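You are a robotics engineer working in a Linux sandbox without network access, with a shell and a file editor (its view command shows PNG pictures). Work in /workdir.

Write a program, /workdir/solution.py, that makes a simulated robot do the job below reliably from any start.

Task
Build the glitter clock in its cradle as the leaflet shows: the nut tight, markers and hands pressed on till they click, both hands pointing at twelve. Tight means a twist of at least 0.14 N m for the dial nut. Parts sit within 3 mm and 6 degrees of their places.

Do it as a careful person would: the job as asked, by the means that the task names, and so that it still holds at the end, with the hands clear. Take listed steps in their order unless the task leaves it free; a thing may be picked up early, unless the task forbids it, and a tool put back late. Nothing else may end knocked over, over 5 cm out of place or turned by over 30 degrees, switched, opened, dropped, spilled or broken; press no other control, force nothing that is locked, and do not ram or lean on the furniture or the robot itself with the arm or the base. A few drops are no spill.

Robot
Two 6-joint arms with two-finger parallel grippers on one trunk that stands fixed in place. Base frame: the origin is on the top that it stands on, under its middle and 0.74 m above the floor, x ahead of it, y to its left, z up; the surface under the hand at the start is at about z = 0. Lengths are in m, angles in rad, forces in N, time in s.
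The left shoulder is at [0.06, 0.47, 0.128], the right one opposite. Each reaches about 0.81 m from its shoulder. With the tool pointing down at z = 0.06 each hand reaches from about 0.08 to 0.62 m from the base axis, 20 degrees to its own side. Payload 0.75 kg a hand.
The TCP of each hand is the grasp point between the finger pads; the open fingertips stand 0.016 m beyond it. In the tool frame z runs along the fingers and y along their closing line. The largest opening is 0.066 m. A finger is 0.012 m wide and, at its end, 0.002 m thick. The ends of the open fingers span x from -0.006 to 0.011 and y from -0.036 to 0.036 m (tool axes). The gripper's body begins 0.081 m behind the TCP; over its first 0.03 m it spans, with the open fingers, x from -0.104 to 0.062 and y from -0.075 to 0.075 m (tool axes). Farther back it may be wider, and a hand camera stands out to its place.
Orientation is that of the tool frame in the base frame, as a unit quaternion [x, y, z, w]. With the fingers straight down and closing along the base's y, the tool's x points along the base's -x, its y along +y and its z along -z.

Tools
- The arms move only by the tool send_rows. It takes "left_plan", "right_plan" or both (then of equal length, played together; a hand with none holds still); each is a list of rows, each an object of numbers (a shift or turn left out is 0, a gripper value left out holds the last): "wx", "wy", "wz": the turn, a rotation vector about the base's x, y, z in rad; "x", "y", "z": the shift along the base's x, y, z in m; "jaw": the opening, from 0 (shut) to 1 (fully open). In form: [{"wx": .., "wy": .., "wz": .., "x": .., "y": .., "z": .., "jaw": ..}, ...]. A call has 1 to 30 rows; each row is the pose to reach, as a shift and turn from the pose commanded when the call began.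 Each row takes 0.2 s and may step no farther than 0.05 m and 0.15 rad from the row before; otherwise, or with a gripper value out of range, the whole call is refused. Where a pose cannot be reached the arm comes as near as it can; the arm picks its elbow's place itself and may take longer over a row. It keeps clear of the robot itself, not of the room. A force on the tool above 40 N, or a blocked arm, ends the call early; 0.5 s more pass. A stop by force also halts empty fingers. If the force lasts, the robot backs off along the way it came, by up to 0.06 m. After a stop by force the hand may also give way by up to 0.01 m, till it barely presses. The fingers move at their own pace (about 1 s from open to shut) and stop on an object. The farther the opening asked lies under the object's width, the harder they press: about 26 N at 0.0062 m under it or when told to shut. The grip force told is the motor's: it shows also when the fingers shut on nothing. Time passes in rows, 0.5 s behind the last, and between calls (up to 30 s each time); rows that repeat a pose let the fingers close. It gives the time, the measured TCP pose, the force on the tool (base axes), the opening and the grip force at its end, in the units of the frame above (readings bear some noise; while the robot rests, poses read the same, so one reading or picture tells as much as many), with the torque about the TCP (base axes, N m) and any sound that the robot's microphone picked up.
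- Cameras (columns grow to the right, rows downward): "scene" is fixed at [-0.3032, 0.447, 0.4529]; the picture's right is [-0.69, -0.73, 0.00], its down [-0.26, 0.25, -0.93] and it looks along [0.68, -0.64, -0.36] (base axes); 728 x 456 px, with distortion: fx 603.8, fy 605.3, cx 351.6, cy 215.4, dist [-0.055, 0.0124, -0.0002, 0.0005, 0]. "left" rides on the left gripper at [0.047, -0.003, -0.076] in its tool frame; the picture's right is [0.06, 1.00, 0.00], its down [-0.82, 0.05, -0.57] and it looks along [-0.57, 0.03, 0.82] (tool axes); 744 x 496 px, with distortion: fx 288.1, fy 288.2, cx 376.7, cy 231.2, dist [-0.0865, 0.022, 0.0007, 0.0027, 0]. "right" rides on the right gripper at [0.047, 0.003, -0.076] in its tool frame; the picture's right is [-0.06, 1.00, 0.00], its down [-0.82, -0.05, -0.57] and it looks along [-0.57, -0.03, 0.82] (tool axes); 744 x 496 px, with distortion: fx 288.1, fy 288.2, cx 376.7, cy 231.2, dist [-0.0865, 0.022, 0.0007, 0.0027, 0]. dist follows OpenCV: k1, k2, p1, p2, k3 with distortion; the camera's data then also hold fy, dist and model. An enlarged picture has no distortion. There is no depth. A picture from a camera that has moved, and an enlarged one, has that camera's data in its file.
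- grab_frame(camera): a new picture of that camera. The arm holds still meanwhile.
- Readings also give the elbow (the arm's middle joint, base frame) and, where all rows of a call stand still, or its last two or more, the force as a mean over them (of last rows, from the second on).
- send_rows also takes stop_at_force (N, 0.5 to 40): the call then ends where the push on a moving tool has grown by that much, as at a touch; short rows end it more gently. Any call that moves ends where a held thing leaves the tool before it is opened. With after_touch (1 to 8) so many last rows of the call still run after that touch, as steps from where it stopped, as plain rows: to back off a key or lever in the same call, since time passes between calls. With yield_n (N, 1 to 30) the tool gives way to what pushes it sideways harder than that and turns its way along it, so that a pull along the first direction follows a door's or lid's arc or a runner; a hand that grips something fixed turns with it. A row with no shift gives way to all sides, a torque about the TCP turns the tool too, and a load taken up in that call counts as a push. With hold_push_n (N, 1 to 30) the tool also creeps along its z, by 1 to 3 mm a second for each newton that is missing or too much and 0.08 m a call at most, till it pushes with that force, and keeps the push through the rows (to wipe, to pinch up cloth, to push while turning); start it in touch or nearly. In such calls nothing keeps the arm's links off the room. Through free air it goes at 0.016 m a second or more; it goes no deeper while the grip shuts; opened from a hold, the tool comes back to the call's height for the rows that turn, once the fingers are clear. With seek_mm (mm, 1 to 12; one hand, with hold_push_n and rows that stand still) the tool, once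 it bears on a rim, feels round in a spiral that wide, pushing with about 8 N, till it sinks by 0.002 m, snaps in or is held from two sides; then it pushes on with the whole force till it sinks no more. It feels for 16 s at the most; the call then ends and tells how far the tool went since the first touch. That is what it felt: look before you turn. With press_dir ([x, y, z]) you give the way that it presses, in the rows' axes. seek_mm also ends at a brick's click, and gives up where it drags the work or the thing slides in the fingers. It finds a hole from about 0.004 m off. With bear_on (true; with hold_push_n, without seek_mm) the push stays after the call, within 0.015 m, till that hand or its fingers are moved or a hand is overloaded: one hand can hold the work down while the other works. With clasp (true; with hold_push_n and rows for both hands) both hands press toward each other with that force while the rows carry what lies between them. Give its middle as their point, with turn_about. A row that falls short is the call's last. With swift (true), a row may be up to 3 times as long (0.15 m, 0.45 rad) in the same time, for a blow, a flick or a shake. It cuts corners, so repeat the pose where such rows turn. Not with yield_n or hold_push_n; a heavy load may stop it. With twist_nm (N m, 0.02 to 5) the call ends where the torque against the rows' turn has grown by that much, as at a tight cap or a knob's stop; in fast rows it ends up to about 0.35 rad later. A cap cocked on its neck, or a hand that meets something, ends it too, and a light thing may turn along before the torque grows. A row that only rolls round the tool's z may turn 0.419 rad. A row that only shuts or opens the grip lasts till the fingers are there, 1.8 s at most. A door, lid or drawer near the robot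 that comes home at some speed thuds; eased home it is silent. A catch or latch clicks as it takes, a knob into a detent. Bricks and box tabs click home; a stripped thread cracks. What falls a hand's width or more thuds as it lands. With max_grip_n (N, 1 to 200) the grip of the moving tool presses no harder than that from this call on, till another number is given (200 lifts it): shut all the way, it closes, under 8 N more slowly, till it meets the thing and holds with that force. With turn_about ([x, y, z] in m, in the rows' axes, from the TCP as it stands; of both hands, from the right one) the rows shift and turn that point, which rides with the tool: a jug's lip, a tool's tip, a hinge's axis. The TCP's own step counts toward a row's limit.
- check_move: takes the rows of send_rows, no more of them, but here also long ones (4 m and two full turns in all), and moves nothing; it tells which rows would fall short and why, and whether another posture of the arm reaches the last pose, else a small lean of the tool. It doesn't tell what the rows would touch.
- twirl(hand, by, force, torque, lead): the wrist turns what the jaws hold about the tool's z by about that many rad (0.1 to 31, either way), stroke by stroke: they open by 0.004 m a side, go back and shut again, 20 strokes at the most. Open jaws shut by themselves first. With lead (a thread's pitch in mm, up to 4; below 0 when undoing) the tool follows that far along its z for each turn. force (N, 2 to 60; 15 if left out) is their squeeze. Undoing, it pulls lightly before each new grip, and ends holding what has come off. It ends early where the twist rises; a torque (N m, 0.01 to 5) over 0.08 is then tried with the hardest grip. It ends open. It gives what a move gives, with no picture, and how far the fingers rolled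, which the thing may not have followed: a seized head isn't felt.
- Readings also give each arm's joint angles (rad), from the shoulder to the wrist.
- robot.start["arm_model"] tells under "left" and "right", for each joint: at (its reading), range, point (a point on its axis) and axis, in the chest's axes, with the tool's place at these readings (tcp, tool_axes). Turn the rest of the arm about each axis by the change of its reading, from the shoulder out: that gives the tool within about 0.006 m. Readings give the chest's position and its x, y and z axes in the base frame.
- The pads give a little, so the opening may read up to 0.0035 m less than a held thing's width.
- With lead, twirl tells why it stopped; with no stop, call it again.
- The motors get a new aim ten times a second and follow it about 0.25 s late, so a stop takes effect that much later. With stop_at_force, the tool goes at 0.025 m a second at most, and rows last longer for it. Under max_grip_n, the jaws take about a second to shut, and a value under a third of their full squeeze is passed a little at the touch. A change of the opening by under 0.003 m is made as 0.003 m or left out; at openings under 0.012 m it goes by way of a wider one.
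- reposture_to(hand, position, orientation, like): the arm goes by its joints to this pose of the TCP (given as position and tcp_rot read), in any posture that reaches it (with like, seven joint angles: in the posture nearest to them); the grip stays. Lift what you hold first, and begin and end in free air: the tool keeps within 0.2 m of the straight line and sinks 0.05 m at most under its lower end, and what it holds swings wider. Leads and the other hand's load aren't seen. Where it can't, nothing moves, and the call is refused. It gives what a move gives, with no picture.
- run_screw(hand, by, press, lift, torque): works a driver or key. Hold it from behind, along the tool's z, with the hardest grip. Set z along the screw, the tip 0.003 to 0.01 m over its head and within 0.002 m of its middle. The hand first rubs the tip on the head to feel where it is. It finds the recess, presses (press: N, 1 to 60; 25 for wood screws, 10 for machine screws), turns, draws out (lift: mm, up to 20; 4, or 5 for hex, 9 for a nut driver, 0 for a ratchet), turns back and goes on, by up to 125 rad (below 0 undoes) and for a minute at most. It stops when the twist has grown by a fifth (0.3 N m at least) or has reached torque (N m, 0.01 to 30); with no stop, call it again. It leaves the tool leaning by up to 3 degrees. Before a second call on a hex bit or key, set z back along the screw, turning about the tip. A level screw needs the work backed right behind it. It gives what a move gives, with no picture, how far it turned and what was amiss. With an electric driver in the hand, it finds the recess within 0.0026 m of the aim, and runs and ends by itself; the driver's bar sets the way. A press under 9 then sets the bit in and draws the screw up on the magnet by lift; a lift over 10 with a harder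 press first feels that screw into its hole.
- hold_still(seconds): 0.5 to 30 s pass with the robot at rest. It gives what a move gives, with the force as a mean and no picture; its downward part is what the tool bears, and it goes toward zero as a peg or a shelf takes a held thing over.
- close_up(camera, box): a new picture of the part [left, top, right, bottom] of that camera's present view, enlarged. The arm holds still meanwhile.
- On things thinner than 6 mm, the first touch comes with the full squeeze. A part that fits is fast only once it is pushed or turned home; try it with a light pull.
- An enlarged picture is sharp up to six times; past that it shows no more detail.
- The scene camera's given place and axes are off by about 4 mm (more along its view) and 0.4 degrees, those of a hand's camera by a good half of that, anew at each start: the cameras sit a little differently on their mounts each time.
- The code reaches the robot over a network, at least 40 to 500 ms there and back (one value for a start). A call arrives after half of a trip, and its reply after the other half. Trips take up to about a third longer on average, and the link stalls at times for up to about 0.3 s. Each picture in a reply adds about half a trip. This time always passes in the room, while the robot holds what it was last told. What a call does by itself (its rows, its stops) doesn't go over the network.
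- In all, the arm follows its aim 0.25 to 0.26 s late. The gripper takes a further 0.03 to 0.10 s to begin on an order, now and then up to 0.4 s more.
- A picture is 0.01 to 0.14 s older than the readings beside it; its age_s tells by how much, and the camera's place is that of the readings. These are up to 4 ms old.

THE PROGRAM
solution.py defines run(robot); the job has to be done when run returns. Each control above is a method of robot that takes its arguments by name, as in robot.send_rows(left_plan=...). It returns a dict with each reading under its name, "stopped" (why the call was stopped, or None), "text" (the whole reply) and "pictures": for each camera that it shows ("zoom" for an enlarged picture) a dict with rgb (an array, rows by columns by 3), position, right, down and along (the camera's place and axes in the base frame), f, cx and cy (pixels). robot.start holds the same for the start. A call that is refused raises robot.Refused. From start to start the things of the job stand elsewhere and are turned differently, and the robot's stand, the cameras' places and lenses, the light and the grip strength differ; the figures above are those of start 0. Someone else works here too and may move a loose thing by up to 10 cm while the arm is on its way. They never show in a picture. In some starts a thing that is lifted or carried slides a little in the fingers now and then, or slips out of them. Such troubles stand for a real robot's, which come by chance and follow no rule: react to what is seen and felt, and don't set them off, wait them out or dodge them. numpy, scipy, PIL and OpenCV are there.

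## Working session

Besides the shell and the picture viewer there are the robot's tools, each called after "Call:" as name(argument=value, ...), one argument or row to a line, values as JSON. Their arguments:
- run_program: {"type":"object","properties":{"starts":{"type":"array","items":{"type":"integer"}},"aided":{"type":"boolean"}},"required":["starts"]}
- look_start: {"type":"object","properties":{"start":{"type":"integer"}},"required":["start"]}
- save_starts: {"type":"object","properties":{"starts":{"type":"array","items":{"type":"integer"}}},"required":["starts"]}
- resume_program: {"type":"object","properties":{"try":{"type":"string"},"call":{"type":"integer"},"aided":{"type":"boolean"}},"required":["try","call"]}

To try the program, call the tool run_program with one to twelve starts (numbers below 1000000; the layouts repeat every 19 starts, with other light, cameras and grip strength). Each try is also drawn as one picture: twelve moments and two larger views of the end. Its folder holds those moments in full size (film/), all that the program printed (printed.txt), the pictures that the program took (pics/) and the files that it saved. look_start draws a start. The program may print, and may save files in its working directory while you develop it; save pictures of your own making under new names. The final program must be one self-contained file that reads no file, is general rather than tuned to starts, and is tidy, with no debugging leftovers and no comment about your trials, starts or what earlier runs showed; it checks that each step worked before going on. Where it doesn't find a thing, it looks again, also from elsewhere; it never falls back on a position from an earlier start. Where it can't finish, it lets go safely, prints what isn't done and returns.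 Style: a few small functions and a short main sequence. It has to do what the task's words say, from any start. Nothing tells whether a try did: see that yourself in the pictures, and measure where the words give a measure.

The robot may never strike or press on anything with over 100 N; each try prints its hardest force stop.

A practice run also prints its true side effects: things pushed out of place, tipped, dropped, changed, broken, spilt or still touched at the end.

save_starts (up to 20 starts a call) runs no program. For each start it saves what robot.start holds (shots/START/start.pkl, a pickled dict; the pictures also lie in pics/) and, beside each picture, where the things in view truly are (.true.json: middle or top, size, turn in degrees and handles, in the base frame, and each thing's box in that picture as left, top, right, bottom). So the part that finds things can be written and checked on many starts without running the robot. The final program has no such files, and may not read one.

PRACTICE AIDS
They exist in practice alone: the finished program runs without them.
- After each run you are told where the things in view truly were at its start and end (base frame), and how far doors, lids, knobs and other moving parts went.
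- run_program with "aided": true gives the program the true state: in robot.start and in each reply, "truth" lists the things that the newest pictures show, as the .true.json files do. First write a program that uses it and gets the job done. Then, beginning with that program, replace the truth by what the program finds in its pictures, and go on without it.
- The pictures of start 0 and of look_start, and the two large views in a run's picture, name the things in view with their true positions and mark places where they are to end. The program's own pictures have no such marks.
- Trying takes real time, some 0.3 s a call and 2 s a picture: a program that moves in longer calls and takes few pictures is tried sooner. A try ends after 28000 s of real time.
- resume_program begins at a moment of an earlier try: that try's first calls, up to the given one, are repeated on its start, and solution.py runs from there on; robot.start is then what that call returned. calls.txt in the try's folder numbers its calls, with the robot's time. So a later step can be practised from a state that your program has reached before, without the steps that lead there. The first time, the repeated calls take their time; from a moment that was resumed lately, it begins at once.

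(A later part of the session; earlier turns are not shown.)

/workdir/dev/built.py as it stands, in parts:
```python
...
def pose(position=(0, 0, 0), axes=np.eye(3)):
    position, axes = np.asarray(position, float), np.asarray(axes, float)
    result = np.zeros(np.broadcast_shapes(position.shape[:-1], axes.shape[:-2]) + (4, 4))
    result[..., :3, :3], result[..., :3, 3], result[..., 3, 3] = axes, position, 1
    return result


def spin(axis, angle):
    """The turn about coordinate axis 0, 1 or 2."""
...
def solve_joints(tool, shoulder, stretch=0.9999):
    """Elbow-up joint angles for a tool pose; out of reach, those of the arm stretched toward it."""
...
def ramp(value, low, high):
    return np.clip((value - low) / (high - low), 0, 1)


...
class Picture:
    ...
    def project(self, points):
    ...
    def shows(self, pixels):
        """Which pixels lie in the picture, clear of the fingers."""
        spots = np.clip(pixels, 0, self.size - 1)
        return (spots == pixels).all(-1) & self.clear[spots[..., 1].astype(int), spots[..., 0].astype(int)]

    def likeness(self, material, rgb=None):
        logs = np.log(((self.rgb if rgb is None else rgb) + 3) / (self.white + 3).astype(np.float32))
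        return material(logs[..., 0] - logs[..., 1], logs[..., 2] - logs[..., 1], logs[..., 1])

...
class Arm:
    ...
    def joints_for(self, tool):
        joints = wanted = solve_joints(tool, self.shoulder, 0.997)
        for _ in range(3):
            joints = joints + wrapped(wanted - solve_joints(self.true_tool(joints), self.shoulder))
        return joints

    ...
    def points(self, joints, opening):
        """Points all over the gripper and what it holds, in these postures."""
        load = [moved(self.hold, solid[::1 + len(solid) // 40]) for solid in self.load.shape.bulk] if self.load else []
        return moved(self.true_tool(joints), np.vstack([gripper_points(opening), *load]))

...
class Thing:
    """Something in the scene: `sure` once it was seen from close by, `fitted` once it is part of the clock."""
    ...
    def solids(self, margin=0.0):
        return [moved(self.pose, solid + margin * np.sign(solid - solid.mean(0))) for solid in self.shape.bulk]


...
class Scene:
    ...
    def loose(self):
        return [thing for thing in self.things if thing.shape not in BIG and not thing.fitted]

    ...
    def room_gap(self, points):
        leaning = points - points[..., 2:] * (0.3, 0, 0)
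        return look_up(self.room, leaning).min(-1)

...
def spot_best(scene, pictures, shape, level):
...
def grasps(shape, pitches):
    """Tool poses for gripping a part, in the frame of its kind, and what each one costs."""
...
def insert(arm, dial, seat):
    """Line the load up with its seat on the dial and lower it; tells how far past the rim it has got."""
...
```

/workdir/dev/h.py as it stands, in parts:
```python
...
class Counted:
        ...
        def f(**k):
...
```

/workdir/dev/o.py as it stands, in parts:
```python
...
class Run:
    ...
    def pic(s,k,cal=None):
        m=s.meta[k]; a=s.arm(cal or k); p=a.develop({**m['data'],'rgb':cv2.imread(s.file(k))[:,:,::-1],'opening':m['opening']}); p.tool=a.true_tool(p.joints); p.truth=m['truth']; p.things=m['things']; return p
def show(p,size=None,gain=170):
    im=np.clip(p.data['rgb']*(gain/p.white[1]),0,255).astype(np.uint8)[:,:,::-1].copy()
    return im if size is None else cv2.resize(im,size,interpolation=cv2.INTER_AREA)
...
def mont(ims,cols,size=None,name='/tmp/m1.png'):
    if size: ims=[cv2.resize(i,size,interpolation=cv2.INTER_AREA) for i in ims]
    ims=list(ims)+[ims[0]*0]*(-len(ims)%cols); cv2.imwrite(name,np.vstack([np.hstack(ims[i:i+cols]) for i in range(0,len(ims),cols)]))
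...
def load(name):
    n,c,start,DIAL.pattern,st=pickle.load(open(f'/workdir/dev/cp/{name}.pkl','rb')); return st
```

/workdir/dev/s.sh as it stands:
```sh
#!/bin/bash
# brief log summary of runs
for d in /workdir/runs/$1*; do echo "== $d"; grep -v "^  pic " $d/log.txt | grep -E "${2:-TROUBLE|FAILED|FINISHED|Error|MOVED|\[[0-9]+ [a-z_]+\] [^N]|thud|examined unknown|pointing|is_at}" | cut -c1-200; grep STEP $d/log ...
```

```bash
cd /workdir/dev; ./s.sh 049 "TROUBLE|FAILED|FINISHED|Error|MOVED|REACH|\[[0-9]+ [a-z_]+\] [^N]|thud|examined unknown|pointing"; cat /workdir/runs/049_start15/printed.txt | tail -5;  tail -n 30 /workdir/runs/049_start15/log.txt | cut -c1-200
```

```text
== /workdir/runs/049_start15
  [209 send_rows] stopped in row 17 (right hand): the torque grew by the amount asked; the commanded pose is now the measured one []
TROUBLE the marker at 11 no small marker is to be seen
  MOVED movement [353.5 -235.5  30.1] [130.4 -13.5  30.4] 0.45697057686666315
  examined unknown [340.2 -72.8   7.5] 0 0.29
TROUBLE the marker at 11 no small marker is to be seen
  MOVED dial [130.4 -13.5  42.1] [353.0 -236.3  41.9] 0.6967749624446118
TROUBLE the marker at 11 no small marker is to be seen
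  examined unknown [340.5 -73.3   8.2] 0 0.3
TROUBLE the marker at 11 no small marker is to be seen
  pointing -0.7 [ -0.0  -0.5   0.3  -1.1 -15.2 -12.9]
  pointing 0.6 [  0.6  -0.2  -0.3  -5.2  -6.8  10.0]
FINISHED 1977.3 1121
STEP the minute hand's direction 0 t 1964.0 call 1115
== /workdir/runs/049_start16
  [213 send_rows] stopped in row 19 (right hand): the torque grew by the amount asked; the commanded pose is now the measured one []
  pointing -0.5 [ -0.6  -0.9   0.3 -11.4  -7.5  -8.4]
TROUBLE the minute hand the minute hand has not clicked
TROUBLE the minute hand no minute hand is to be seen
TROUBLE the minute hand no minute hand is to be seen
TROUBLE the minute hand no minute hand is to be seen
TROUBLE the minute hand no minute hand is to be seen
TROUBLE the minute hand no minute hand is to be seen
FAILED the minute hand
STEP the minute hand 5 t 2004.3 call 1104
== /workdir/runs/049_start17
  [221 send_rows] stopped in row 20 (right hand): the torque grew by the amount asked; the commanded pose is now the measured one []
TROUBLE the marker at 9 the fingers did not get hold of the large marker
  MOVED tray [323.1   2.9   0.0] [328.5  26.1   0.2] 0.6736559561121257
  MOVED tray [328.5  26.1   0.0] [326.9   9.3   0.7] 0.98126594820129
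TROUBLE the marker at 11 the lying small marker cannot be gripped
TROUBLE the marker at 11 the lying small marker cannot be gripped
TROUBLE the marker at 11 the lying small marker cannot be gripped
TROUBLE the marker at 11 the lying small marker cannot be gripped
TROUBLE the marker at 11 the lying small marker cannot be gripped
TROUBLE the marker at 11 the lying small marker cannot be gripped
FAILED the marker at 11
STEP the marker at 11 5 t 1921.1 call 1068
== /workdir/runs/049_start18
  [226 send_rows] stopped in row 19 (right hand): the torque grew by the amount asked; the commanded pose is now the measured one []
TROUBLE the marker at 12 the large marker is no longer where it was
TROUBLE the hour hand the hour hand cannot be gripped
TROUBLE the hour hand the hour hand cannot be gripped
TROUBLE the hour hand the hour hand cannot be gripped
TROUBLE the hour hand the hour hand cannot be gripped
TROUBLE the hour hand the hour hand cannot be gripped
TROUBLE the hour hand the hour hand cannot be gripped
FAILED the hour hand
STEP the hour hand 5 t 2192.7 call 1064
Trouble with the marker at 11: no small marker is to be seen
Trouble with the marker at 11: no small marker is to be seen
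Trouble with the marker at 11: no small marker is to be seen
Trouble with the marker at 11: no small marker is to be seen
  examined minute hand [202.3 -64.8   5.1] -161 0.65
  plan minute hand right 3.7 1.8
  pic 362 call 1088 t 1917.5
   hover [  0.2  -0.1   0.0   2.0  -0.6   5.5] 0.79
   gripped 0.0147 [ -0.3  -0.1   0.9  -0.1  -0.2   1.1]
  pic 363 call 1099 t 1937.5
   hold [  0.1   0.1  -0.0   0.3  -4.4 -12.3] 0.86 0.0147
  pic 364 call 1103 t 1946.8
   hold [ -0.1  -0.0  -0.0  -0.3   6.2  12.4] 0.64 0.0147
  pic 365 call 1104 t 1946.8
   sight [ -0.6  -0.3   0.1  -1.1   1.7   1.9] 0.74 254
  pic 366 call 1106 t 1949.7
   hold [  0.2  -0.0  -0.0  -0.0   2.8   4.3] 0.66 0.0147
  pic 367 call 1107 t 1949.7
   sight [ -0.0   0.1   0.0   0.6   0.2  -0.2] 0.69 223
   lower [  0.6   0.1   0.2   0.2   1.5   1.0] [  0.5   0.4   2.0]
  [1111 send_rows] None ['heard: snap']
  pic 368 call 1112 t 1958.0
   hold [ -0.4  -0.0  -0.1  -0.0  -2.1  -3.2] 0.65 0.0147
   pressed 27 6.7 True
  cpu 6.3
CHECKPOINT s19 call 1115 t 1964.0
STEP the minute hand's direction 0 t 1964.0 call 1115
  pic 369 call 1117 t 1968.4
  pic 370 call 1119 t 1972.8
  inspected minute hand [  0.6  -0.2  -0.3  -5.2  -6.8  10.0] 0.54
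  pointing 0.6 [  0.6  -0.2  -0.3  -5.2  -6.8  10.0]
  cpu 0.2
CHECKPOINT s20 call 1120 t 1974.0
FINISHED 1977.3 1121
```

```bash
cd /workdir/runs; awk '/STEP the hour hand 0/,/STEP the minute hand 2/' 049_start16/log.txt | grep -v "^  pic" | cut -c1-170; echo ======; awk '/STEP the marker at 11 0/,/STEP the marker at 11 2/' 049_start17/log.txt | grep -v "^  pic" | cut -c1-170 | head -40; echo =====;  awk '/STEP the hour hand 0/,/STEP the hour hand 2/' 049_start18/log.txt | grep -v "^  pic" | cut -c1-170 | head -50
```

```text
STEP the hour hand 0 t 1472.8 call 808
   recognise [('small marker', 0.04), ('hour hand', 0.83), ('lying small marker', 0.06), ('lying small marker', 0.05)]
  examined hour hand [395.3  70.3   6.2] 93 0.83
  plan hour hand right inf inf
  plan hour hand right inf 5.2
  plan hour hand left 4.9 1.1
  view [  4.8  21.3  -1.2  34.4 -25.6  25.1] 0.98
   adjust [  0.0]
  view [  1.1   0.1   0.9   0.7  -5.0   0.5] 0.97
   adjust [  0.1   0.1]
  view [  3.3   2.1   0.0   5.2   2.2  -0.4] 0.95
   adjust [  0.2   0.2   0.2]
  view [  2.5   1.6   0.0   1.5   3.5  -0.7] 0.91
   adjust [  0.2   0.2   0.4   0.3]
  view [  0.0  -0.3   0.1  -0.4  -0.7  -0.1] 0.96
   adjust [  0.1   0.2   0.4   0.3   0.2]
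  view [ -2.4   0.1  -0.0   1.3 -22.8   0.2] 0.85
   adjust [  0.8   1.0   0.8   0.9   1.2   3.1]
  view [ -0.7  -0.1   0.1   0.1   5.4  -2.4] 0.99
   adjust [  0.3   0.4   0.5   0.3   0.3   0.5]
  view [  0.1   0.6  -0.1  -3.9   3.2  -1.6] 0.99
   adjust [  0.4   0.4   0.6   0.5   0.3   0.6   0.8]
  offset [  3.7  -0.5]
   recognise [('small marker', 0.1), ('hour hand', 0.69), ('lying small marker', 0.24), ('lying small marker', 0.22)]
  examined hour hand [395.0  69.9   4.9] 94 0.69
  plan hour hand left 6.0 2.0
   hover [  0.1   0.3  -0.2   0.1  -1.3   1.3] 0.86
   gripped 0.0149 [  0.1  -0.0  -1.5   1.7   1.0   1.9]
   hold [  0.1   0.2   0.0   3.1  -6.6   2.3] 0.51 0.0149
   hold [ -0.3  -0.2   0.0  -1.7  -0.5 -72.2] 0.31 0.0149
   lower [ -0.3   1.0   0.6   1.5   2.0  -4.6] [  0.0   1.3  -0.9]
   recognise [('small marker', 0.27), ('hour hand', 0.51), ('lying small marker', 0.34), ('lying small marker', 0.3)]
  examined hour hand [158.4   0.6   5.2] 1 0.51
  plan hour hand right 2.5 1.8
   hover [ -0.4   0.9   0.2   2.5  -0.1   3.1] 0.64
   gripped 0.0149 [ -0.2  -0.0   0.5  -0.6   1.2  -1.0]
   hold [ -0.2  -0.1  -0.5  -0.3 -34.8   5.2] 0.87 0.0149
   hold [  0.2   0.1  -0.1  -0.3  14.2 -12.8] 0.8 0.0149
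   sight [  0.3   0.1   0.1   2.1   0.6  -1.2] 0.79 256
   hold [  0.2   0.0  -0.2  -0.2   9.4  -1.3] 0.76 0.0149
   sight [ -0.1  -0.2  -0.2  -0.2  -0.2  -0.3] 0.81 249
   lower [  0.2  -0.5  -0.8  -5.1  -1.7   0.2] [ -1.5  -0.6  -0.2]
  [894 send_rows] None ['heard: snap']
   hold [ -0.2   0.2  -0.2   1.8  -6.3  -4.7] 0.67 0.0149
   pressed 27 9.9 True
  cpu 7.8
CHECKPOINT s17 call 898 t 1639.1
STEP the hour hand's direction 0 t 1639.1 call 898
  inspected hour hand [ -0.6  -0.8   0.3 -11.4  -7.5  -8.4] 0.66
  pointing -0.5 [ -0.6  -0.9   0.3 -11.4  -7.5  -8.4]
  cpu 0.1
CHECKPOINT s18 call 903 t 1647.9
STEP the minute hand 0 t 1647.9 call 903
   recognise [('nut', 0.02), ('large marker', 0.02), ('minute hand', 0.79), ('lying large marker', 0.21), ('lying large marker', 0.21)]
  examined minute hand [482.1  18.3   4.7] -98 0.79
  plan minute hand right inf inf
  plan minute hand right inf 6.3
  plan minute hand left 8.8 3.8
   recognise [('nut', 0.03), ('large marker', 0.06), ('minute hand', 0.83), ('lying large marker', 0.11), ('lying large marker', 0.11)]
  examined minute hand [480.8  17.7   4.5] -97 0.83
  plan minute hand left 13.0 7.9
   hover [ -0.3  -0.1   0.1  -0.4   2.1   1.7] 0.87
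   gripped 0.0143 [  0.2   0.4   0.1  -0.2  -4.2  -3.5]
   hold [ -0.4   0.1  -0.1   0.0  17.6   5.5] 0.57 0.0143
   hold [  0.2  -0.1  -0.0   2.4  -2.3  39.9] 0.31 0.0143
   lower [ -0.9   0.8   2.5   1.1  -0.6   0.1] [  0.4   1.0  -1.2]
   recognise [('nut', 0.01), ('large marker', 0.05), ('minute hand', 0.53), ('lying large marker', 0.12), ('lying large marker', 0.12)]
  examined minute hand [136.1 -78.7   5.0] 159 0.53
  plan minute hand right 5.9 1.9
   hover [ -0.0  -1.1  -0.0  -1.1  -2.8  -3.3] 0.86
   gripped 0.0149 [ -0.7   0.1   0.5  -0.8  -0.5   1.3]
   hold [ -0.3  -0.1  -0.0   0.4 -29.0  -4.3] 0.69 0.0149
   hold [  0.8  -0.1  -0.1  -0.2  12.0  -5.7] 0.54 0.0149
   sight [ -0.6  -0.6   0.1   0.0   2.3   0.5] 0.67 201
   hold [  0.0  -0.1  -0.1  -0.4  -2.1   0.5] 0.43 0.0149
   sight [  0.1   0.0  -0.0  -0.4   0.8   0.3] 0.63 183
   lower [  1.5   0.3   4.4   6.7 -10.5  -4.1] [  3.1   0.7   2.4]
   hold [ -0.5  -0.1  -0.2  -0.4  -2.4  14.6] 0.49 0.0149
   pressed 27 1.4 False
   sight [  0.0  -0.1   0.1   0.1   0.1  -1.3] 0.53 231
   lower [ -0.7  -0.7  -1.5  -0.9   0.9   5.0] [  1.4   1.0  -0.4]
   sight [ -0.1   0.2  -0.3  -0.4   0.4  -0.0] 0.63 242
   lower [  0.8   1.1   0.8   3.2  -1.1   1.1] [  0.8  -0.1  -1.8]
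   sight [  0.2   0.0   0.0   0.2  -0.0  -0.2] 0.63 243
   lower [ -1.2  -0.6  -1.0  -0.9   0.8   1.0] [  3.6   1.2  -0.1]
TROUBLE the minute hand the minute hand has not clicked
STEP the minute hand 1 t 1854.2 call 1016
TROUBLE the minute hand no minute hand is to be seen
STEP the minute hand 2 t 1909.5 call 1046
======
STEP the marker at 11 0 t 1672.5 call 923
   recognise [('small marker', 0.23), ('hour hand', 0.24), ('lying small marker', 0.81), ('lying small marker', 0.77)]
   recognise [('small marker', 0.28), ('hour hand', 0.21), ('lying small marker', 0.77), ('lying small marker', 0.72)]
  examined lying small marker [499.6  41.8   7.8] -127 0.77
  plan lying small marker right inf inf
  plan lying small marker right inf inf
  plan lying small marker left inf inf
  plan lying small marker left inf inf
  plan lying small marker right inf inf
  plan lying small marker right inf inf
  plan lying small marker left inf inf
  plan lying small marker left inf inf
TROUBLE the marker at 11 the lying small marker cannot be gripped
STEP the marker at 11 1 t 1713.2 call 950
   recognise [('small marker', 0.11), ('hour hand', 0.77), ('lying small marker', 0.11), ('lying small marker', 0.1)]
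  examined hour hand [435.7  -9.3   4.8] 93 0.77
  plan lying small marker right inf inf
  plan lying small marker right inf inf
  plan lying small marker left inf inf
  plan lying small marker left inf inf
TROUBLE the marker at 11 the lying small marker cannot be gripped
  view [ 26.7   8.9   4.2  57.2 -35.8  55.7] 0.98
   adjust [  0.1]
  view [  3.0  -2.7   1.7  -8.9  13.3  10.4] 0.77
   adjust [  1.1   0.9]
  view [ -2.2  10.6   2.6  11.1  24.0   7.2] 0.95
   adjust [  2.2   1.2   0.4]
  view [  1.4  -4.2   1.1  -4.1  -5.1  -2.3] 0.95
   adjust [  2.2   2.0   1.0   0.7]
  view [ -1.4   1.4  -0.1   1.0  -8.0  -0.2] 0.96
   adjust [  1.7   2.9   0.6   0.9   1.5]
  view [  2.7  -0.6   0.5  -4.0  26.3   3.0] 0.91
   adjust [  1.2   0.6   1.0   1.9   3.0]
  view [  0.4   0.2   0.5  -2.3  -3.8   0.8] 0.97
   adjust [  0.2   0.3   0.2   0.3   0.2]
  view [  0.1   0.2  -0.0   0.6  -2.8  -1.6] 0.96
   adjust [  0.2   0.3   0.2   0.4   0.4   0.4]
  offset [ 11.1 -14.9]
STEP the marker at 11 2 t 1809.9 call 1003
=====
STEP the hour hand 0 t 1971.2 call 951
   recognise [('small marker', 0.05), ('hour hand', 0.87), ('lying small marker', 0.21), ('lying small marker', 0.19)]
  examined hour hand [476.8  17.3   4.4] 27 0.87
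  plan hour hand right inf inf
  plan hour hand right inf inf
  plan hour hand left inf inf
  plan hour hand right inf inf
  plan hour hand right inf inf
  plan hour hand left inf inf
TROUBLE the hour hand the hour hand cannot be gripped
STEP the hour hand 1 t 2012.3 call 974
  plan hour hand right inf inf
  plan hour hand right inf inf
  plan hour hand left inf inf
TROUBLE the hour hand the hour hand cannot be gripped
STEP the hour hand 2 t 2066.4 call 999
```

```bash
cd /workdir/dev; cat > /tmp/p2.py <<'EOF'
import sys; sys.path.insert(0,'/workdir/dev')
from o import *
np.set_printoptions(precision=3,suppress=True,linewidth=200,formatter=None)
def why(A,t,pitches=PITCHES):
    tools,costs=grasps(t.shape,pitches); T=t.pose@t.shape.laying@tools; op=GRIPS[t.shape.kind][2]*MM
    J=A.joints_for(T); lim=((J>JOINT_LOW)&(J<JOINT_HIGH)); el=solve_joints(T,A.shoulder)[:,2]; g=A.gap(J,op,[t]); P=A.points(J,op)
    rg=A.scene.room_gap(P); 
    o=np.argsort(-el)[:14]
    for i in o: print('   ',A.side,'z',T[i,:3,2],'elbow',el[i].round(2),lim[i]*1,'gap',g[i].round(3),'room',rg[i].round(3),'low',P[i,:,2].min().round(4))
def chartim(sc):
    im=np.dstack([(sc.room>0)*200,(sc.cloth>0)*200,(sc.room>0)*200]).astype(np.uint8); im=cv2.resize(im,None,fx=3,fy=3,interpolation=0)
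    for t in sc.things:
        for s in t.solids(): cv2.polylines(im,[cv2.convexHull(((s[:,1::-1]-MAP_CORNER[::-1])/MAP_STEP*3).astype(np.int32))],True,(0,0,255))
    return im[::-1,::-1][100:600,200:950].copy()
if __name__=='__main__':
    ims=[]
    for name,shape,p,h in (('049_start17_s15',LYING[1],(.4996,.0418,0.001),-127),('049_start18_s16',HOUR_HAND,None,27)):
        st=load(name); R,L=st['R'],st['L']; sc=R.scene
        T=pose(p)@spin(2,h*DEG) if p else pose((.4768,.0173,0))@spin(2,h*DEG)@pose(-shape.middle*(1,1,0))
        t=Thing(shape,T); sc.things=[x for x in sc.things if x.fitted or norm(x.middle-t.middle)>.02]; print(name,t.middle,L.calibrated,[(x.shape.name,x.middle) for x in sc.loose()]); why(L,t); sc.things.append(t); ims.append(chartim(sc))
    mont(ims,2)
EOF
python3 /tmp/p2.py
```

```text
049_start17_s15 [0.5   0.042 0.007] False [('unknown', array([0.601, 0.041, 0.008])), ('unknown', array([ 0.433, -0.009,  0.008]))]
    left z [ 0. -0. -1.] elbow -1.35 [1 1 0 1 1 1] gap 0.006 room 0.046 low 0.0055
    left z [-0.  0. -1.] elbow -1.35 [1 1 0 1 1 0] gap 0.006 room 0.079 low 0.0064
    left z [-0.139  0.105 -0.985] elbow -1.35 [1 1 0 1 1 1] gap -0.0 room 0.055 low -0.0001
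    left z [-0.139  0.105 -0.985] elbow -1.35 [1 1 0 1 1 0] gap 0.0 room 0.099 low 0.0005
    left z [-0.273  0.206 -0.94 ] elbow -1.35 [1 0 0 1 1 1] gap -0.004 room 0.068 low -0.0038
    left z [-0.273  0.206 -0.94 ] elbow -1.35 [1 0 0 1 1 0] gap -0.004 room 0.116 low -0.0035
    left z [-0.363  0.273 -0.891] elbow -1.35 [1 0 0 1 1 1] gap -0.005 room 0.082 low -0.0049
    left z [-0.363  0.273 -0.891] elbow -1.35 [1 0 0 1 1 0] gap -0.005 room 0.13 low -0.0049
    left z [-0.447  0.337 -0.829] elbow -1.35 [1 0 0 1 0 1] gap -0.005 room 0.092 low -0.0046
    left z [-0.447  0.337 -0.829] elbow -1.35 [1 0 0 1 0 0] gap -0.005 room 0.126 low -0.0049
    left z [-0.513  0.387 -0.766] elbow -1.35 [1 0 0 1 0 1] gap -0.005 room 0.102 low -0.0033
    left z [-0.513  0.387 -0.766] elbow -1.35 [1 0 0 1 0 0] gap -0.005 room 0.126 low -0.0038
    left z [-0.574  0.433 -0.695] elbow -1.35 [1 0 0 1 0 1] gap -0.005 room 0.116 low -0.001
    left z [-0.574  0.433 -0.695] elbow -1.35 [1 0 0 1 0 0] gap -0.005 room 0.121 low -0.0017
049_start18_s16 [0.477 0.017 0.004] True [('unknown', array([0.472, 0.083, 0.008])), ('unknown', array([ 0.314, -0.059,  0.008]))]
    left z [ 0.335 -0.372 -0.866] elbow -0.31 [1 1 1 1 1 0] gap -0.001 room 0.045 low -0.0008
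    left z [ 0.419 -0.272 -0.866] elbow -0.34 [1 1 1 1 1 1] gap -0.001 room 0.045 low -0.0008
    left z [ 0.227 -0.446 -0.866] elbow -0.34 [1 1 1 1 1 1] gap -0.003 room 0.03 low -0.0008
    left z [ 0.335 -0.372 -0.866] elbow -0.34 [1 1 1 1 1 1] gap -0.001 room 0.045 low -0.0008
    left z [ 0.419 -0.272 -0.866] elbow -0.37 [1 1 1 1 1 1] gap -0.001 room 0.045 low -0.0008
    left z [ 0.227 -0.446 -0.866] elbow -0.37 [1 1 1 1 1 1] gap -0.001 room 0.025 low -0.0008
    left z [ 0.104 -0.489 -0.866] elbow -0.43 [1 1 1 1 1 1] gap -0.003 room 0.015 low -0.0008
    left z [ 0.104 -0.489 -0.866] elbow -0.46 [1 1 1 1 1 1] gap -0.001 room 0.015 low -0.0008
    left z [ 0.229 -0.254 -0.94 ] elbow -0.57 [1 1 1 1 1 0] gap 0.0 room 0.035 low 0.0001
    left z [-0.026 -0.499 -0.866] elbow -0.59 [1 1 1 1 1 1] gap -0.015 room -0.01 low -0.0008
    left z [ 0.287 -0.186 -0.94 ] elbow -0.6 [1 1 1 1 1 1] gap 0.0 room 0.045 low 0.0001
    left z [ 0.155 -0.305 -0.94 ] elbow -0.6 [1 1 1 1 1 1] gap 0.0 room 0.02 low 0.0001
    left z [ 0.229 -0.254 -0.94 ] elbow -0.62 [1 1 1 1 1 1] gap 0.0 room 0.035 low 0.0001
    left z [-0.026 -0.499 -0.866] elbow -0.62 [1 1 1 1 1 1] gap -0.015 room -0.01 low -0.0008
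```

```bash
cd /workdir/dev; awk '/STEP the minute hand 0/,/STEP the minute hand 1/' /workdir/runs/049_start16/log.txt | tail -32 | cut -c1-120 | grep -A1 "pic" | grep -v "^--" | paste - - | cut -c1-150
```

```text
  pic 303 call 951 t 1739.6	   hold [  0.8  -0.1  -0.1  -0.2  12.0  -5.7] 0.54 0.0149
  pic 304 call 952 t 1739.6	   sight [ -0.6  -0.6   0.1   0.0   2.3   0.5] 0.67 201
  pic 305 call 954 t 1742.5	   hold [  0.0  -0.1  -0.1  -0.4  -2.1   0.5] 0.43 0.0149
  pic 306 call 955 t 1742.5	   sight [  0.1   0.0  -0.0  -0.4   0.8   0.3] 0.63 183
  pic 307 call 966 t 1762.3	   hold [ -0.5  -0.1  -0.2  -0.4  -2.4  14.6] 0.49 0.0149
  pic 308 call 969 t 1767.4	   sight [  0.0  -0.1   0.1   0.1   0.1  -1.3] 0.53 231
  pic 309 call 978 t 1785.1	   sight [ -0.1   0.2  -0.3  -0.4   0.4  -0.0] 0.63 242
  pic 310 call 987 t 1802.6	   sight [  0.2   0.0   0.0   0.2  -0.0  -0.2] 0.63 243
  pic 311 call 1002 t 1835.8	  pic 312 call 1004 t 1838.1
  pic 313 call 1006 t 1841.2	  pic 314 call 1008 t 1843.6
  pic 315 call 1010 t 1846.3	  pic 316 call 1012 t 1849.4
  pic 317 call 1014 t 1851.9	  pic 318 call 1016 t 1854.2
STEP the minute hand 1 t 1854.2 call 1016	
```

```bash
cd /workdir/dev; python3 o.py 049_start16 3 520 303 305 306 307 308 310
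```

```text
(no output)
```

View /tmp/m1.png

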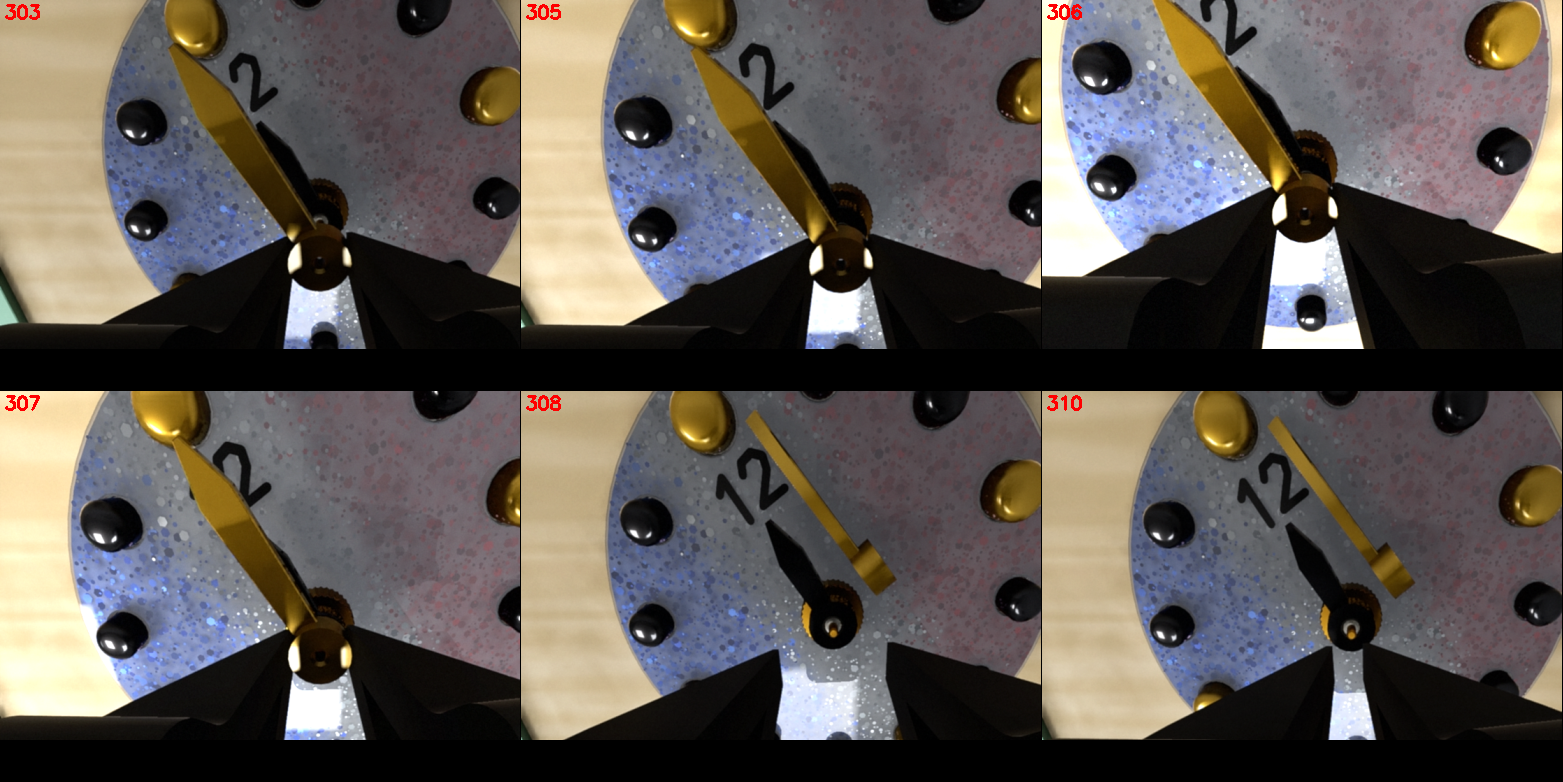

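```bash
cd /workdir/dev; cat > ins.py <<'EOF'
"""per step: heights left after lowering, presses"""
import sys,glob,re
for d in sorted(glob.glob(f'/workdir/runs/{sys.argv[1]}*')):
    out=[];cur=None
    for l in open(d+'/log.txt'):
        if l.startswith('STEP'): cur=[re.sub(r'the |marker at ','',l[5:].split(' t ')[0]).replace(' ','_')+':']; out.append(cur); seen=False
        elif 'sight' in l: seen=True
        elif 'gripped' in l: seen=False; cur.append('G')
        elif l.startswith('   lower') and seen: cur.append('L'+re.findall(r'-?[\d.]+',l)[2])
        elif 'pressed' in l: cur.append('P%s%s'%(l.split()[2],'*' if 'True' in l else ''))
    print(d[-11:],' | '.join(' '.join(c) for c in out if any(x[0]=='P' for x in c)))
EOF
python3 ins.py 049; python3 ins.py 043
```

```text
049_start15 12_0: G L4.9 P0.1 L2.4 P5.2* | 3_0: G L1.4 P5.1* | 6_0: G L1.2 P5.6* | 9_0: G L2.0 P4.5* | 1_0: G G L2.8 P4.0* | 2_0: G G L2.4 P4.3* | 4_0: G L3.2 P5.0* | 5_0: G L1.2 P5.0* | 7_0: G G G L2.5 P3.9* | 8_0: G L2.3 P3.8* | 10_0: G G L2.9 P3.4* | 11_4: G G G L2.0 P4.2* | hour_hand_0: G L0.4 P8.9* | minute_hand_0: G G L0.2 P6.7*
049_start16 12_0: G L1.4 P4.8* | 3_0: G L3.8 P4.2 L2.1 | 6_0: G L0.6 P4.6 L0.7 | 9_0: G L1.1 P4.6* | 1_0: G G L1.5 P5.2* | 2_0: G L2.1 P4.7* | 4_0: G G G L1.4 P5.1* | 5_0: G L4.1 P3.3 L2.1 L1.6 | 7_0: G L1.6 P4.2* | 8_0: G L0.3 P6.0 L2.3 | 10_0: G L5.2 P-0.2 L2.4 P2.6 L2.6 | 11_0: G G L1.8 P4.0* | hour_hand_0: G G L-0.8 P9.9* | minute_hand_0: G G L4.4 P1.4 L-1.5 L0.8 L-1.0
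049_start17 12_0: G L1.4 P4.9* | 3_0: G L1.1 P6.1* | 6_0: G L1.3 P5.2* | 9_1: G L0.5 P6.1* | 1_0: G G L4.7 P0.3 L5.0 P1.0 L2.7 P5.1 L2.8 | 2_0: G G L2.4 P4.5* | 4_0: G L2.0 P5.4* | 5_0: G G L4.6 P0.4 L1.0 P5.3* | 7_0: G G G L1.6 P5.9* | 8_0: G L4.0 P5.2* | 10_0: G L3.5 P4.1 L2.2
049_start18 12_1: G L1.9 P5.7* | 3_0: G L1.6 P4.6* | 6_0: G L1.2 P5.4* | 9_0: G L2.2 P4.4* | 1_0: G G L2.7 P4.9* | 2_0: G G L5.6 P-0.6 L5.4 P3.3* | 4_0: G L2.4 P3.8* | 5_0: G G L2.1 P4.8* | 7_0: G L2.3 P5.2* | 8_0: G L1.5 P5.4* | 10_0: G G L1.4 P4.3* | 11_0: G G G L4.3 P3.6*
/043_start1 12_0: G L1.0 P5.5* | 3_0: G L1.4 P5.5* | 6_0: G L1.4 P5.2* | 9_0: G L1.4 P4.4* | 1_0: G G G L2.6 P4.9* | 2_0: G L2.1 P4.8* | 4_0: G L1.8 P4.6* | 5_0: G G G G L2.0 P3.9* | 7_0: G G L2.1 P4.7* | 8_0: G L3.3 P1.4 L3.5 P1.5 L3.4 P1.8 L3.0 P2.2 L0.8 | 10_0: G G L1.6 P4.9* | 11_0: G G L2.0 P3.9* | hour_hand_0: G L0.8 P8.8* | minute_hand_2: G G L2.0 P6.4*
```

```bash
cd /workdir/dev; awk '/STEP the marker at 11 0/,/STEP the hour hand 0/' /workdir/runs/049_start15/log.txt | cut -c1-170 | awk '/^  pic/{printf "p%s ",$2; next}{print}' | grep -v "view\|adjust" | head -70; grep "examined" /workdir/runs/049_start15/log.txt | head -30
```

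```text
STEP the marker at 11 0 t 1449.0 call 814
p254 p255 p256 p257    recognise [('small marker', 0.06), ('hour hand', 0.75), ('lying small marker', 0.13), ('lying small marker', 0.11)]
  examined hour hand [470.4 -38.1   5.2] 136 0.75
TROUBLE the marker at 11 no small marker is to be seen
p258 p259 p260 p261 p262 p263 p264 p265 STEP the marker at 11 1 t 1480.6 call 837
p266 p267 p268   MOVED movement [353.5 -235.5  30.1] [130.4 -13.5  30.4] 0.45697057686666315
p269    recognise [('small marker', 0.16), ('hour hand', 0.13), ('lying small marker', 0.3), ('lying small marker', 0.28)]
p270 p271    recognise [('small marker', 0.07), ('hour hand', 0.13), ('lying small marker', 0.29), ('lying small marker', 0.27)]
  examined unknown [340.2 -72.8   7.5] 0 0.29
TROUBLE the marker at 11 no small marker is to be seen
p272 p273 p274 p275 p276 p277 p278 p279   MOVED dial [130.4 -13.5  42.1] [353.0 -236.3  41.9] 0.6967749624446118
p280 p281 p282 STEP the marker at 11 2 t 1538.2 call 871
p283 p284 p285 p286   measured dial [353.2 -235.4  42.4] -21.1 0.89
TROUBLE the marker at 11 no small marker is to be seen
p287 p288 p289 p290 p291 p292 p293 p294 STEP the marker at 11 3 t 1570.7 call 893
p295 p296 p297 p298    recognise [('small marker', 0.17), ('hour hand', 0.12), ('lying small marker', 0.3), ('lying small marker', 0.28)]
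p299 p300    recognise [('small marker', 0.1), ('hour hand', 0.12), ('lying small marker', 0.3), ('lying small marker', 0.29)]
  examined unknown [340.5 -73.3   8.2] 0 0.3
TROUBLE the marker at 11 no small marker is to be seen
p301 p302 p303 p304 p305 p306 p307 p308 STEP the marker at 11 4 t 1608.0 call 919
p309 p310 p311 p312    recognise [('small marker', 0.13), ('hour hand', 0.13), ('lying small marker', 0.25), ('lying small marker', 0.26)]
p313 p314    recognise [('small marker', 0.13), ('hour hand', 0.13), ('lying small marker', 0.54), ('lying small marker', 0.48)]
  examined lying small marker [352.3 -72.5   6.7] -41 0.54
  plan lying small marker right inf 6.6
  plan lying small marker right 7.0 6.6
p315    hover [  0.6  -0.1  -0.0  -0.3   0.8 -48.5] 0.75
   gripped 0.0112 [  0.7   0.1   0.3   4.5  -3.6  -4.5]
p316    hold [ -0.1  -0.1  -0.8   0.7  10.8  -2.4] 0.93 0.0112
p317    hold [  0.6  -0.0  -0.3   0.0   3.1  -6.2] 0.95 0.0112
   lower [  1.6   1.1   1.3   3.1  -7.7  -1.3] [ -0.1  -0.6  -0.1]
p318 p319 p320 p321    recognise [('small marker', 0.21), ('hour hand', 0.12), ('lying small marker', 0.84), ('lying small marker', 0.76)]
p322 p323    recognise [('small marker', 0.2), ('hour hand', 0.1), ('lying small marker', 0.83), ('lying small marker', 0.73)]
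  examined lying small marker [260.2 -100.4   7.5] 60 0.83
  plan lying small marker right 3.5 0.3
p324    hover [ -0.0  -0.1  -0.1  -0.7  -1.3   1.9] 0.91
   gripped 0.0114 [ -0.1   0.9  -1.2  -3.2  -0.2  -0.6]
p325    hold [  0.2  -0.1   0.0   0.6  -4.2  -1.8] 0.71 0.0114
p326    hold [ -0.5   0.0   0.2  -0.4  19.2   1.0] 0.49 0.0114
   lower [  0.1  -0.1   0.6   6.8  -2.6   0.3] [ -0.5   0.1  -0.6]
p327 p328 p329 p330    recognise [('small marker', 0.73), ('hour hand', 0.18), ('lying small marker', 0.31), ('lying small marker', 0.31)]
  examined small marker [259.2 -100.1   8.6] -89 0.73
  plan small marker right 1.8 0.0
p331    hover [  0.0   0.1   0.1   0.3   0.9  -2.7] 0.68
   gripped 0.0114 [  0.5   0.2   1.6   3.0  -3.1  -7.2]
p332    hold [  0.1  -0.0  -0.3  -1.5  36.5   0.6] 0.91 0.0114
p333    hold [ -0.2   0.1   0.1  -3.1  -7.1   1.3] 0.87 0.0112
p334    sight [  0.3   0.0  -0.5   0.6  -2.8  -0.3] 0.69 110
p335    hold [ -0.1   0.1  -0.1  -5.4   9.9   1.6] 0.95 0.0112
p336    sight [ -0.1   0.0   0.1   0.0  -0.9  -0.3] 0.67 96
   lower [  0.1   0.3   2.0   0.7  -3.2   4.6] [ -3.3  -1.5   1.9]
  [999 send_rows] None ['heard: snap']
p337    hold [ -0.1   0.0   0.1  -0.4  -6.5   0.6] 0.4 0.0114
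   pressed 27 4.2 True
  cpu 27.1
CHECKPOINT s16 call 1003 t 1758.4
STEP the hour hand 0 t 1758.4 call 1003
  examined nut [479.2 -120.7   5.2] -137 0.64
  examined large marker [ 97.1   1.4   9.1] -104 0.72
  examined large marker [296.9 -44.8  12.7] -165 0.69
  examined large marker [417.6 -79.3   8.9] -85 0.72
  examined large marker [292.8  90.2  13.4] 103 0.72
  examined lying small marker [102.5 -114.9   7.8] -32 0.76
  examined small marker [140.6 -100.1   8.6] -140 0.72
  examined lying small marker [197.8 -42.7   8.1] -143 0.86
  examined small marker [161.6 -58.7   9.0] -147 0.68
  examined small marker [314.1  36.7  14.4] -166 0.62
  examined small marker in a pocket [295.5   0.4  13.2] -161 0.74
  examined lying small marker [ 79.2 114.7   8.0] 132 0.87
  examined lying small marker [138.7 -61.8   7.9] -100 0.71
  examined small marker [160.4 -61.7   9.3] -155 0.72
  examined small marker in a pocket [338.4  91.9  13.8] 105 0.77
  examined lying small marker [377.5  57.3   7.9] -4 0.8
  examined lying small marker [378.5  55.5   7.2] -6 0.92
  examined small marker [200.5 -63.0   9.0] 104 0.74
  examined hour hand [470.4 -38.1   5.2] 136 0.75
  examined unknown [340.2 -72.8   7.5] 0 0.29
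  examined unknown [340.5 -73.3   8.2] 0 0.3
  examined lying small marker [352.3 -72.5   6.7] -41 0.54
  examined lying small marker [260.2 -100.4   7.5] 60 0.83
  examined small marker [259.2 -100.1   8.6] -89 0.73
  examined minute hand [448.8 116.1   5.5] -89 0.87
  examined minute hand [451.8 112.1   4.8] -91 0.7
  examined minute hand [202.3 -64.8   5.1] -161 0.65
```

```bash
cd /workdir/dev; python3 o.py 049_start15 3 520 266 267 268 269 270 271 310 312 314
```

```text
(no output)
```

View /tmp/m1.png

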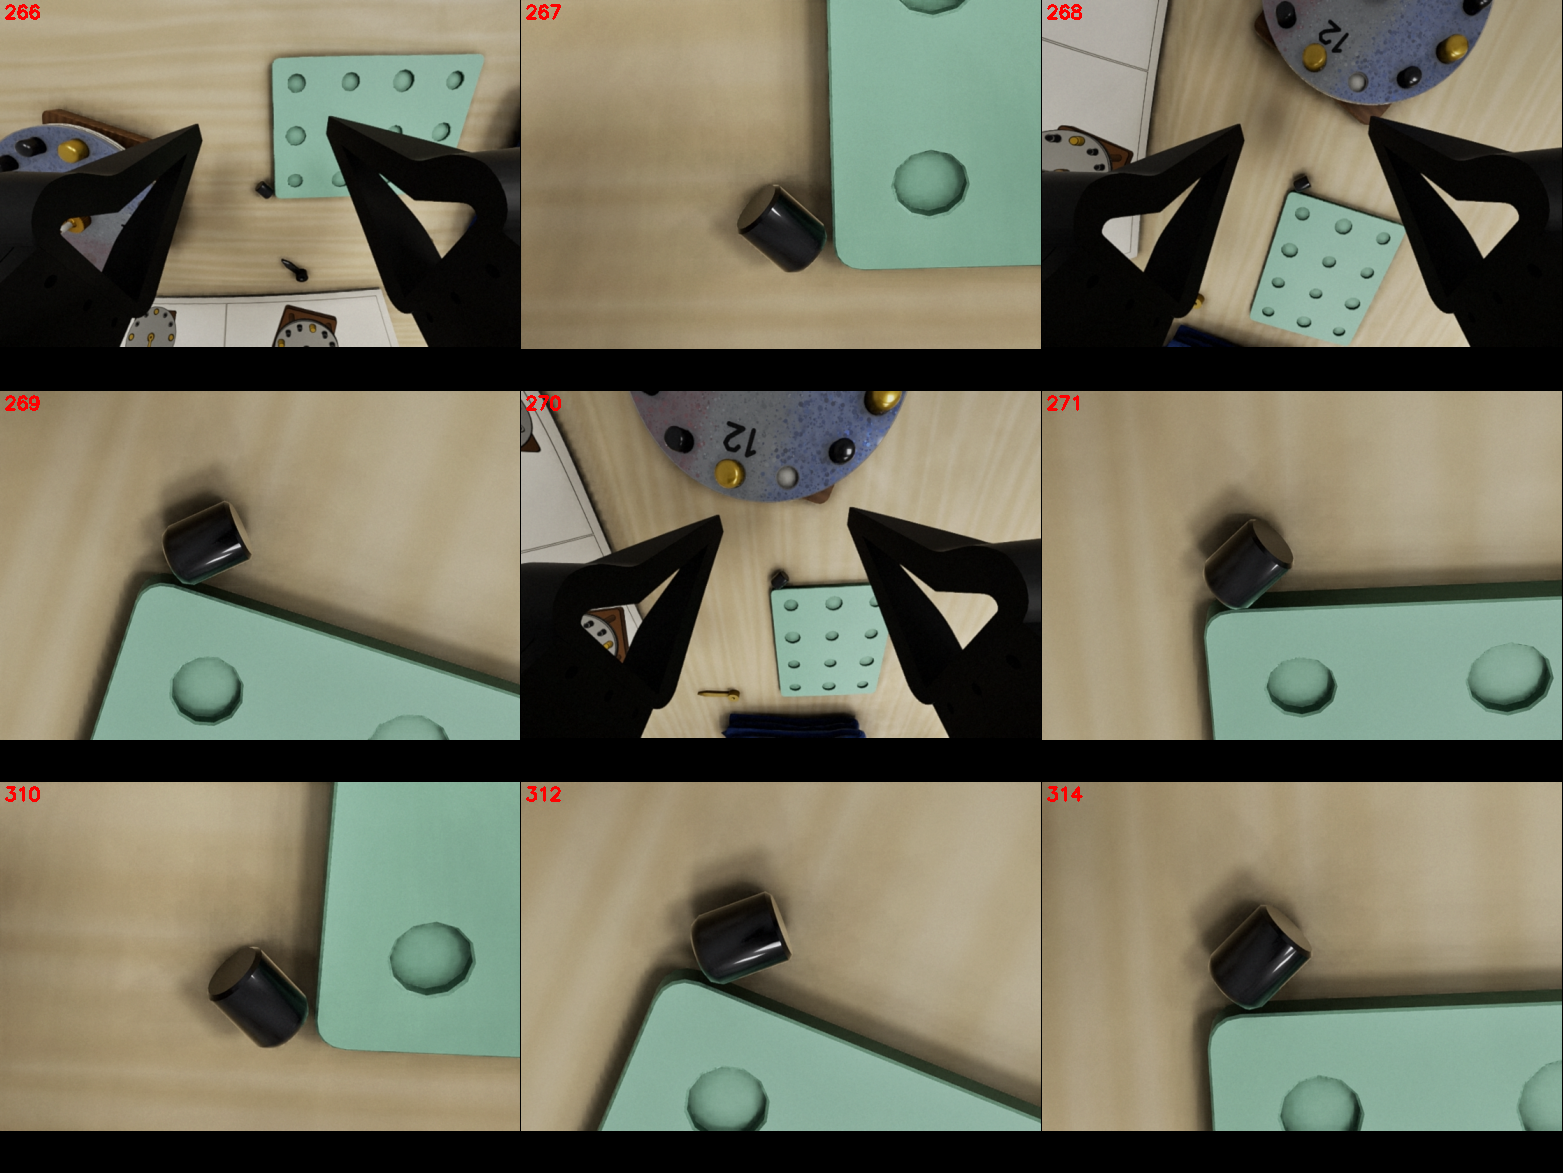

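```bash
cd /workdir/dev; cat > /tmp/p3.py <<'EOF'
import sys; sys.path.insert(0,'/workdir/dev')
from o import *
np.set_printoptions(precision=2,suppress=True,linewidth=200,formatter=None)
r=Run('049_start15'); ims=[]
for k in (258,259,260,261,262,263,264,265,268):
    p=r.pic(k); c=p.project(np.array([.352,-.0725,.007])); 
    if not p.shows(c[None])[0]: continue
    im=show(p); m=p.likeness(black); g=p.likeness(lambda r,b,l:ramp(-r,0,.6))
    cut=lambda a: cv2.resize(cv2.getRectSubPix(a,(90,70),tuple(map(float,c))),None,fx=4,fy=4,interpolation=0)
    ims+=[cut(im),cut(np.dstack([(m*255).astype(np.uint8)]*3)),cut(np.dstack([(g*255).astype(np.uint8)]*3))]
mont(ims[:12],3)
p=r.pic(268); f=spot_best(load('049_start15_s15')['R'].scene,[p],MOVEMENT,.03); print(f.match,f.support,p.project(f.pose[:3,3]))
EOF
python3 /tmp/p3.py
```

```text
0.45833039878402965 22.916519939201482 [629.1  441.99]
```

View /tmp/m1.png

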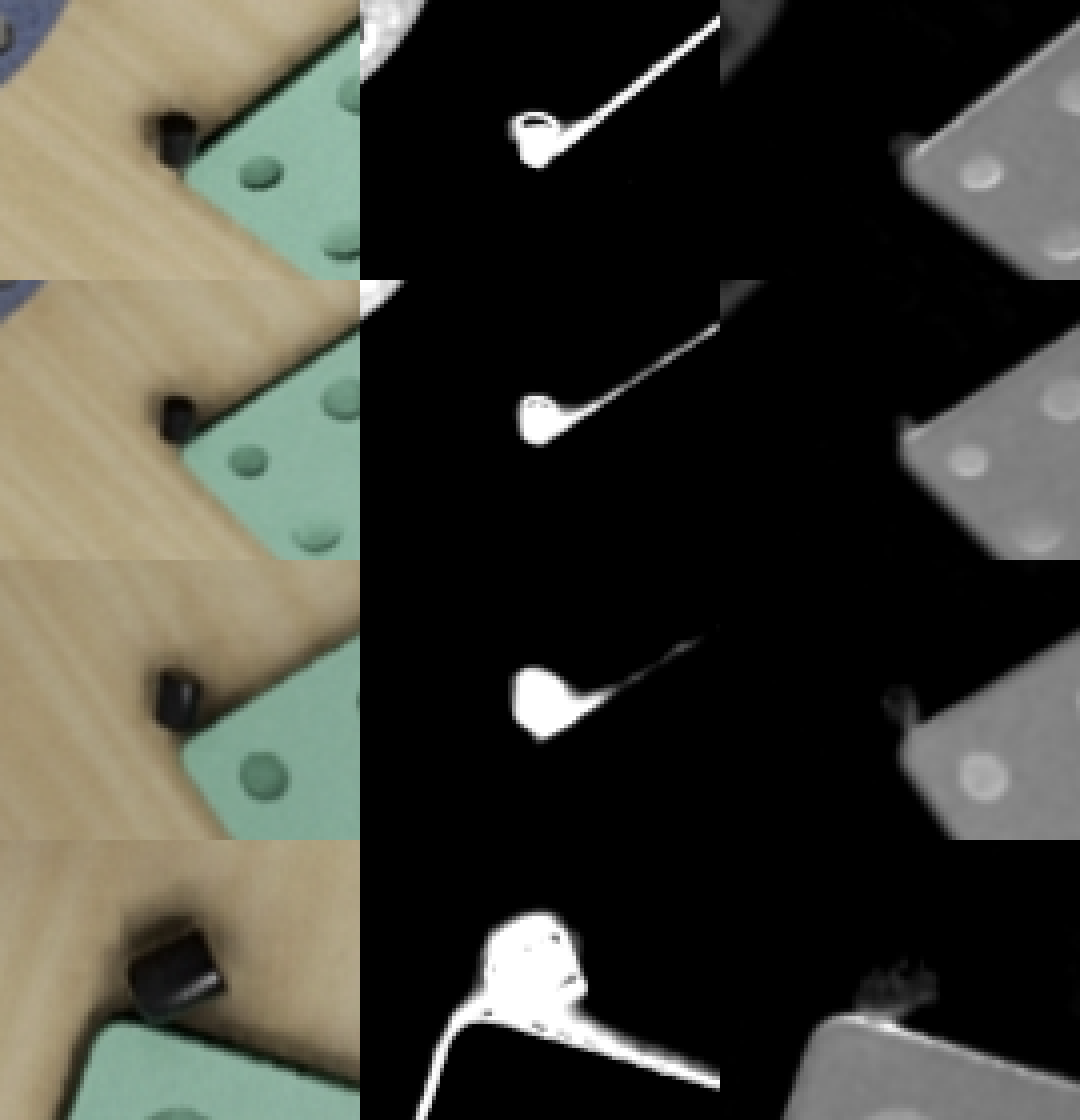

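```bash
cd /workdir/dev; cat > ev_sight.py <<'EOF'
import sys; sys.path.insert(0,'/workdir/dev')
from o import *
import f_parts,b_vision
np.set_printoptions(precision=2,suppress=True,linewidth=200,formatter=None)
def collect(names):
    out=[]
    for name in names:
        r=Run(name); ks=[k for k,m in r.meta.items() if 'dist' in m['data'] and m['side']=='right' and any(t[0]=='tray' for t in m['things'])]
        cal=ks[0]
        for k in [5,6,7,8]+ks[::2]:
            p=r.pic(k,cal); out.append((name,k,p.data,p.camera,r.meta[cal]['tint'],p.clear,p.truth))
    return out
if __name__=='__main__':
    D=collect(['049_start15','049_start16','049_start17','049_start18','043_start1']+[f'048_start{s}' for s in (2,3,5,6,11,12,13,14)]); print(len(D)); print({t['name'] for d in D for t in d[-1]}); print(D[2][-1][-1])
    pickle.dump([(*d[:5],np.packbits(d[5]),d[6]) for d in D],open('/workdir/dev/wide.pkl','wb'))
EOF
python3 ev_sight.py; ls -la wide.pkl; df -h /workdir | tail -1
```

```text
332
{'glitter clock dial', 'dial nut', 'clock cradle', 'small hour marker', 'clock movement', 'large hour marker'}
{'name': 'large hour marker', 'centre': [0.11, -0.005, 0.008], 'size': [0.016, 0.016, 0.016], 'yaw': 117.0, 'tilt': 0, 'foot_top_z': [0.0, 0.016]}
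-rw-r--r-- 1 agent agent 383937041 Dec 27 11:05 wide.pkl
/dev/vda        252G  6.8G   75G   9% /
```

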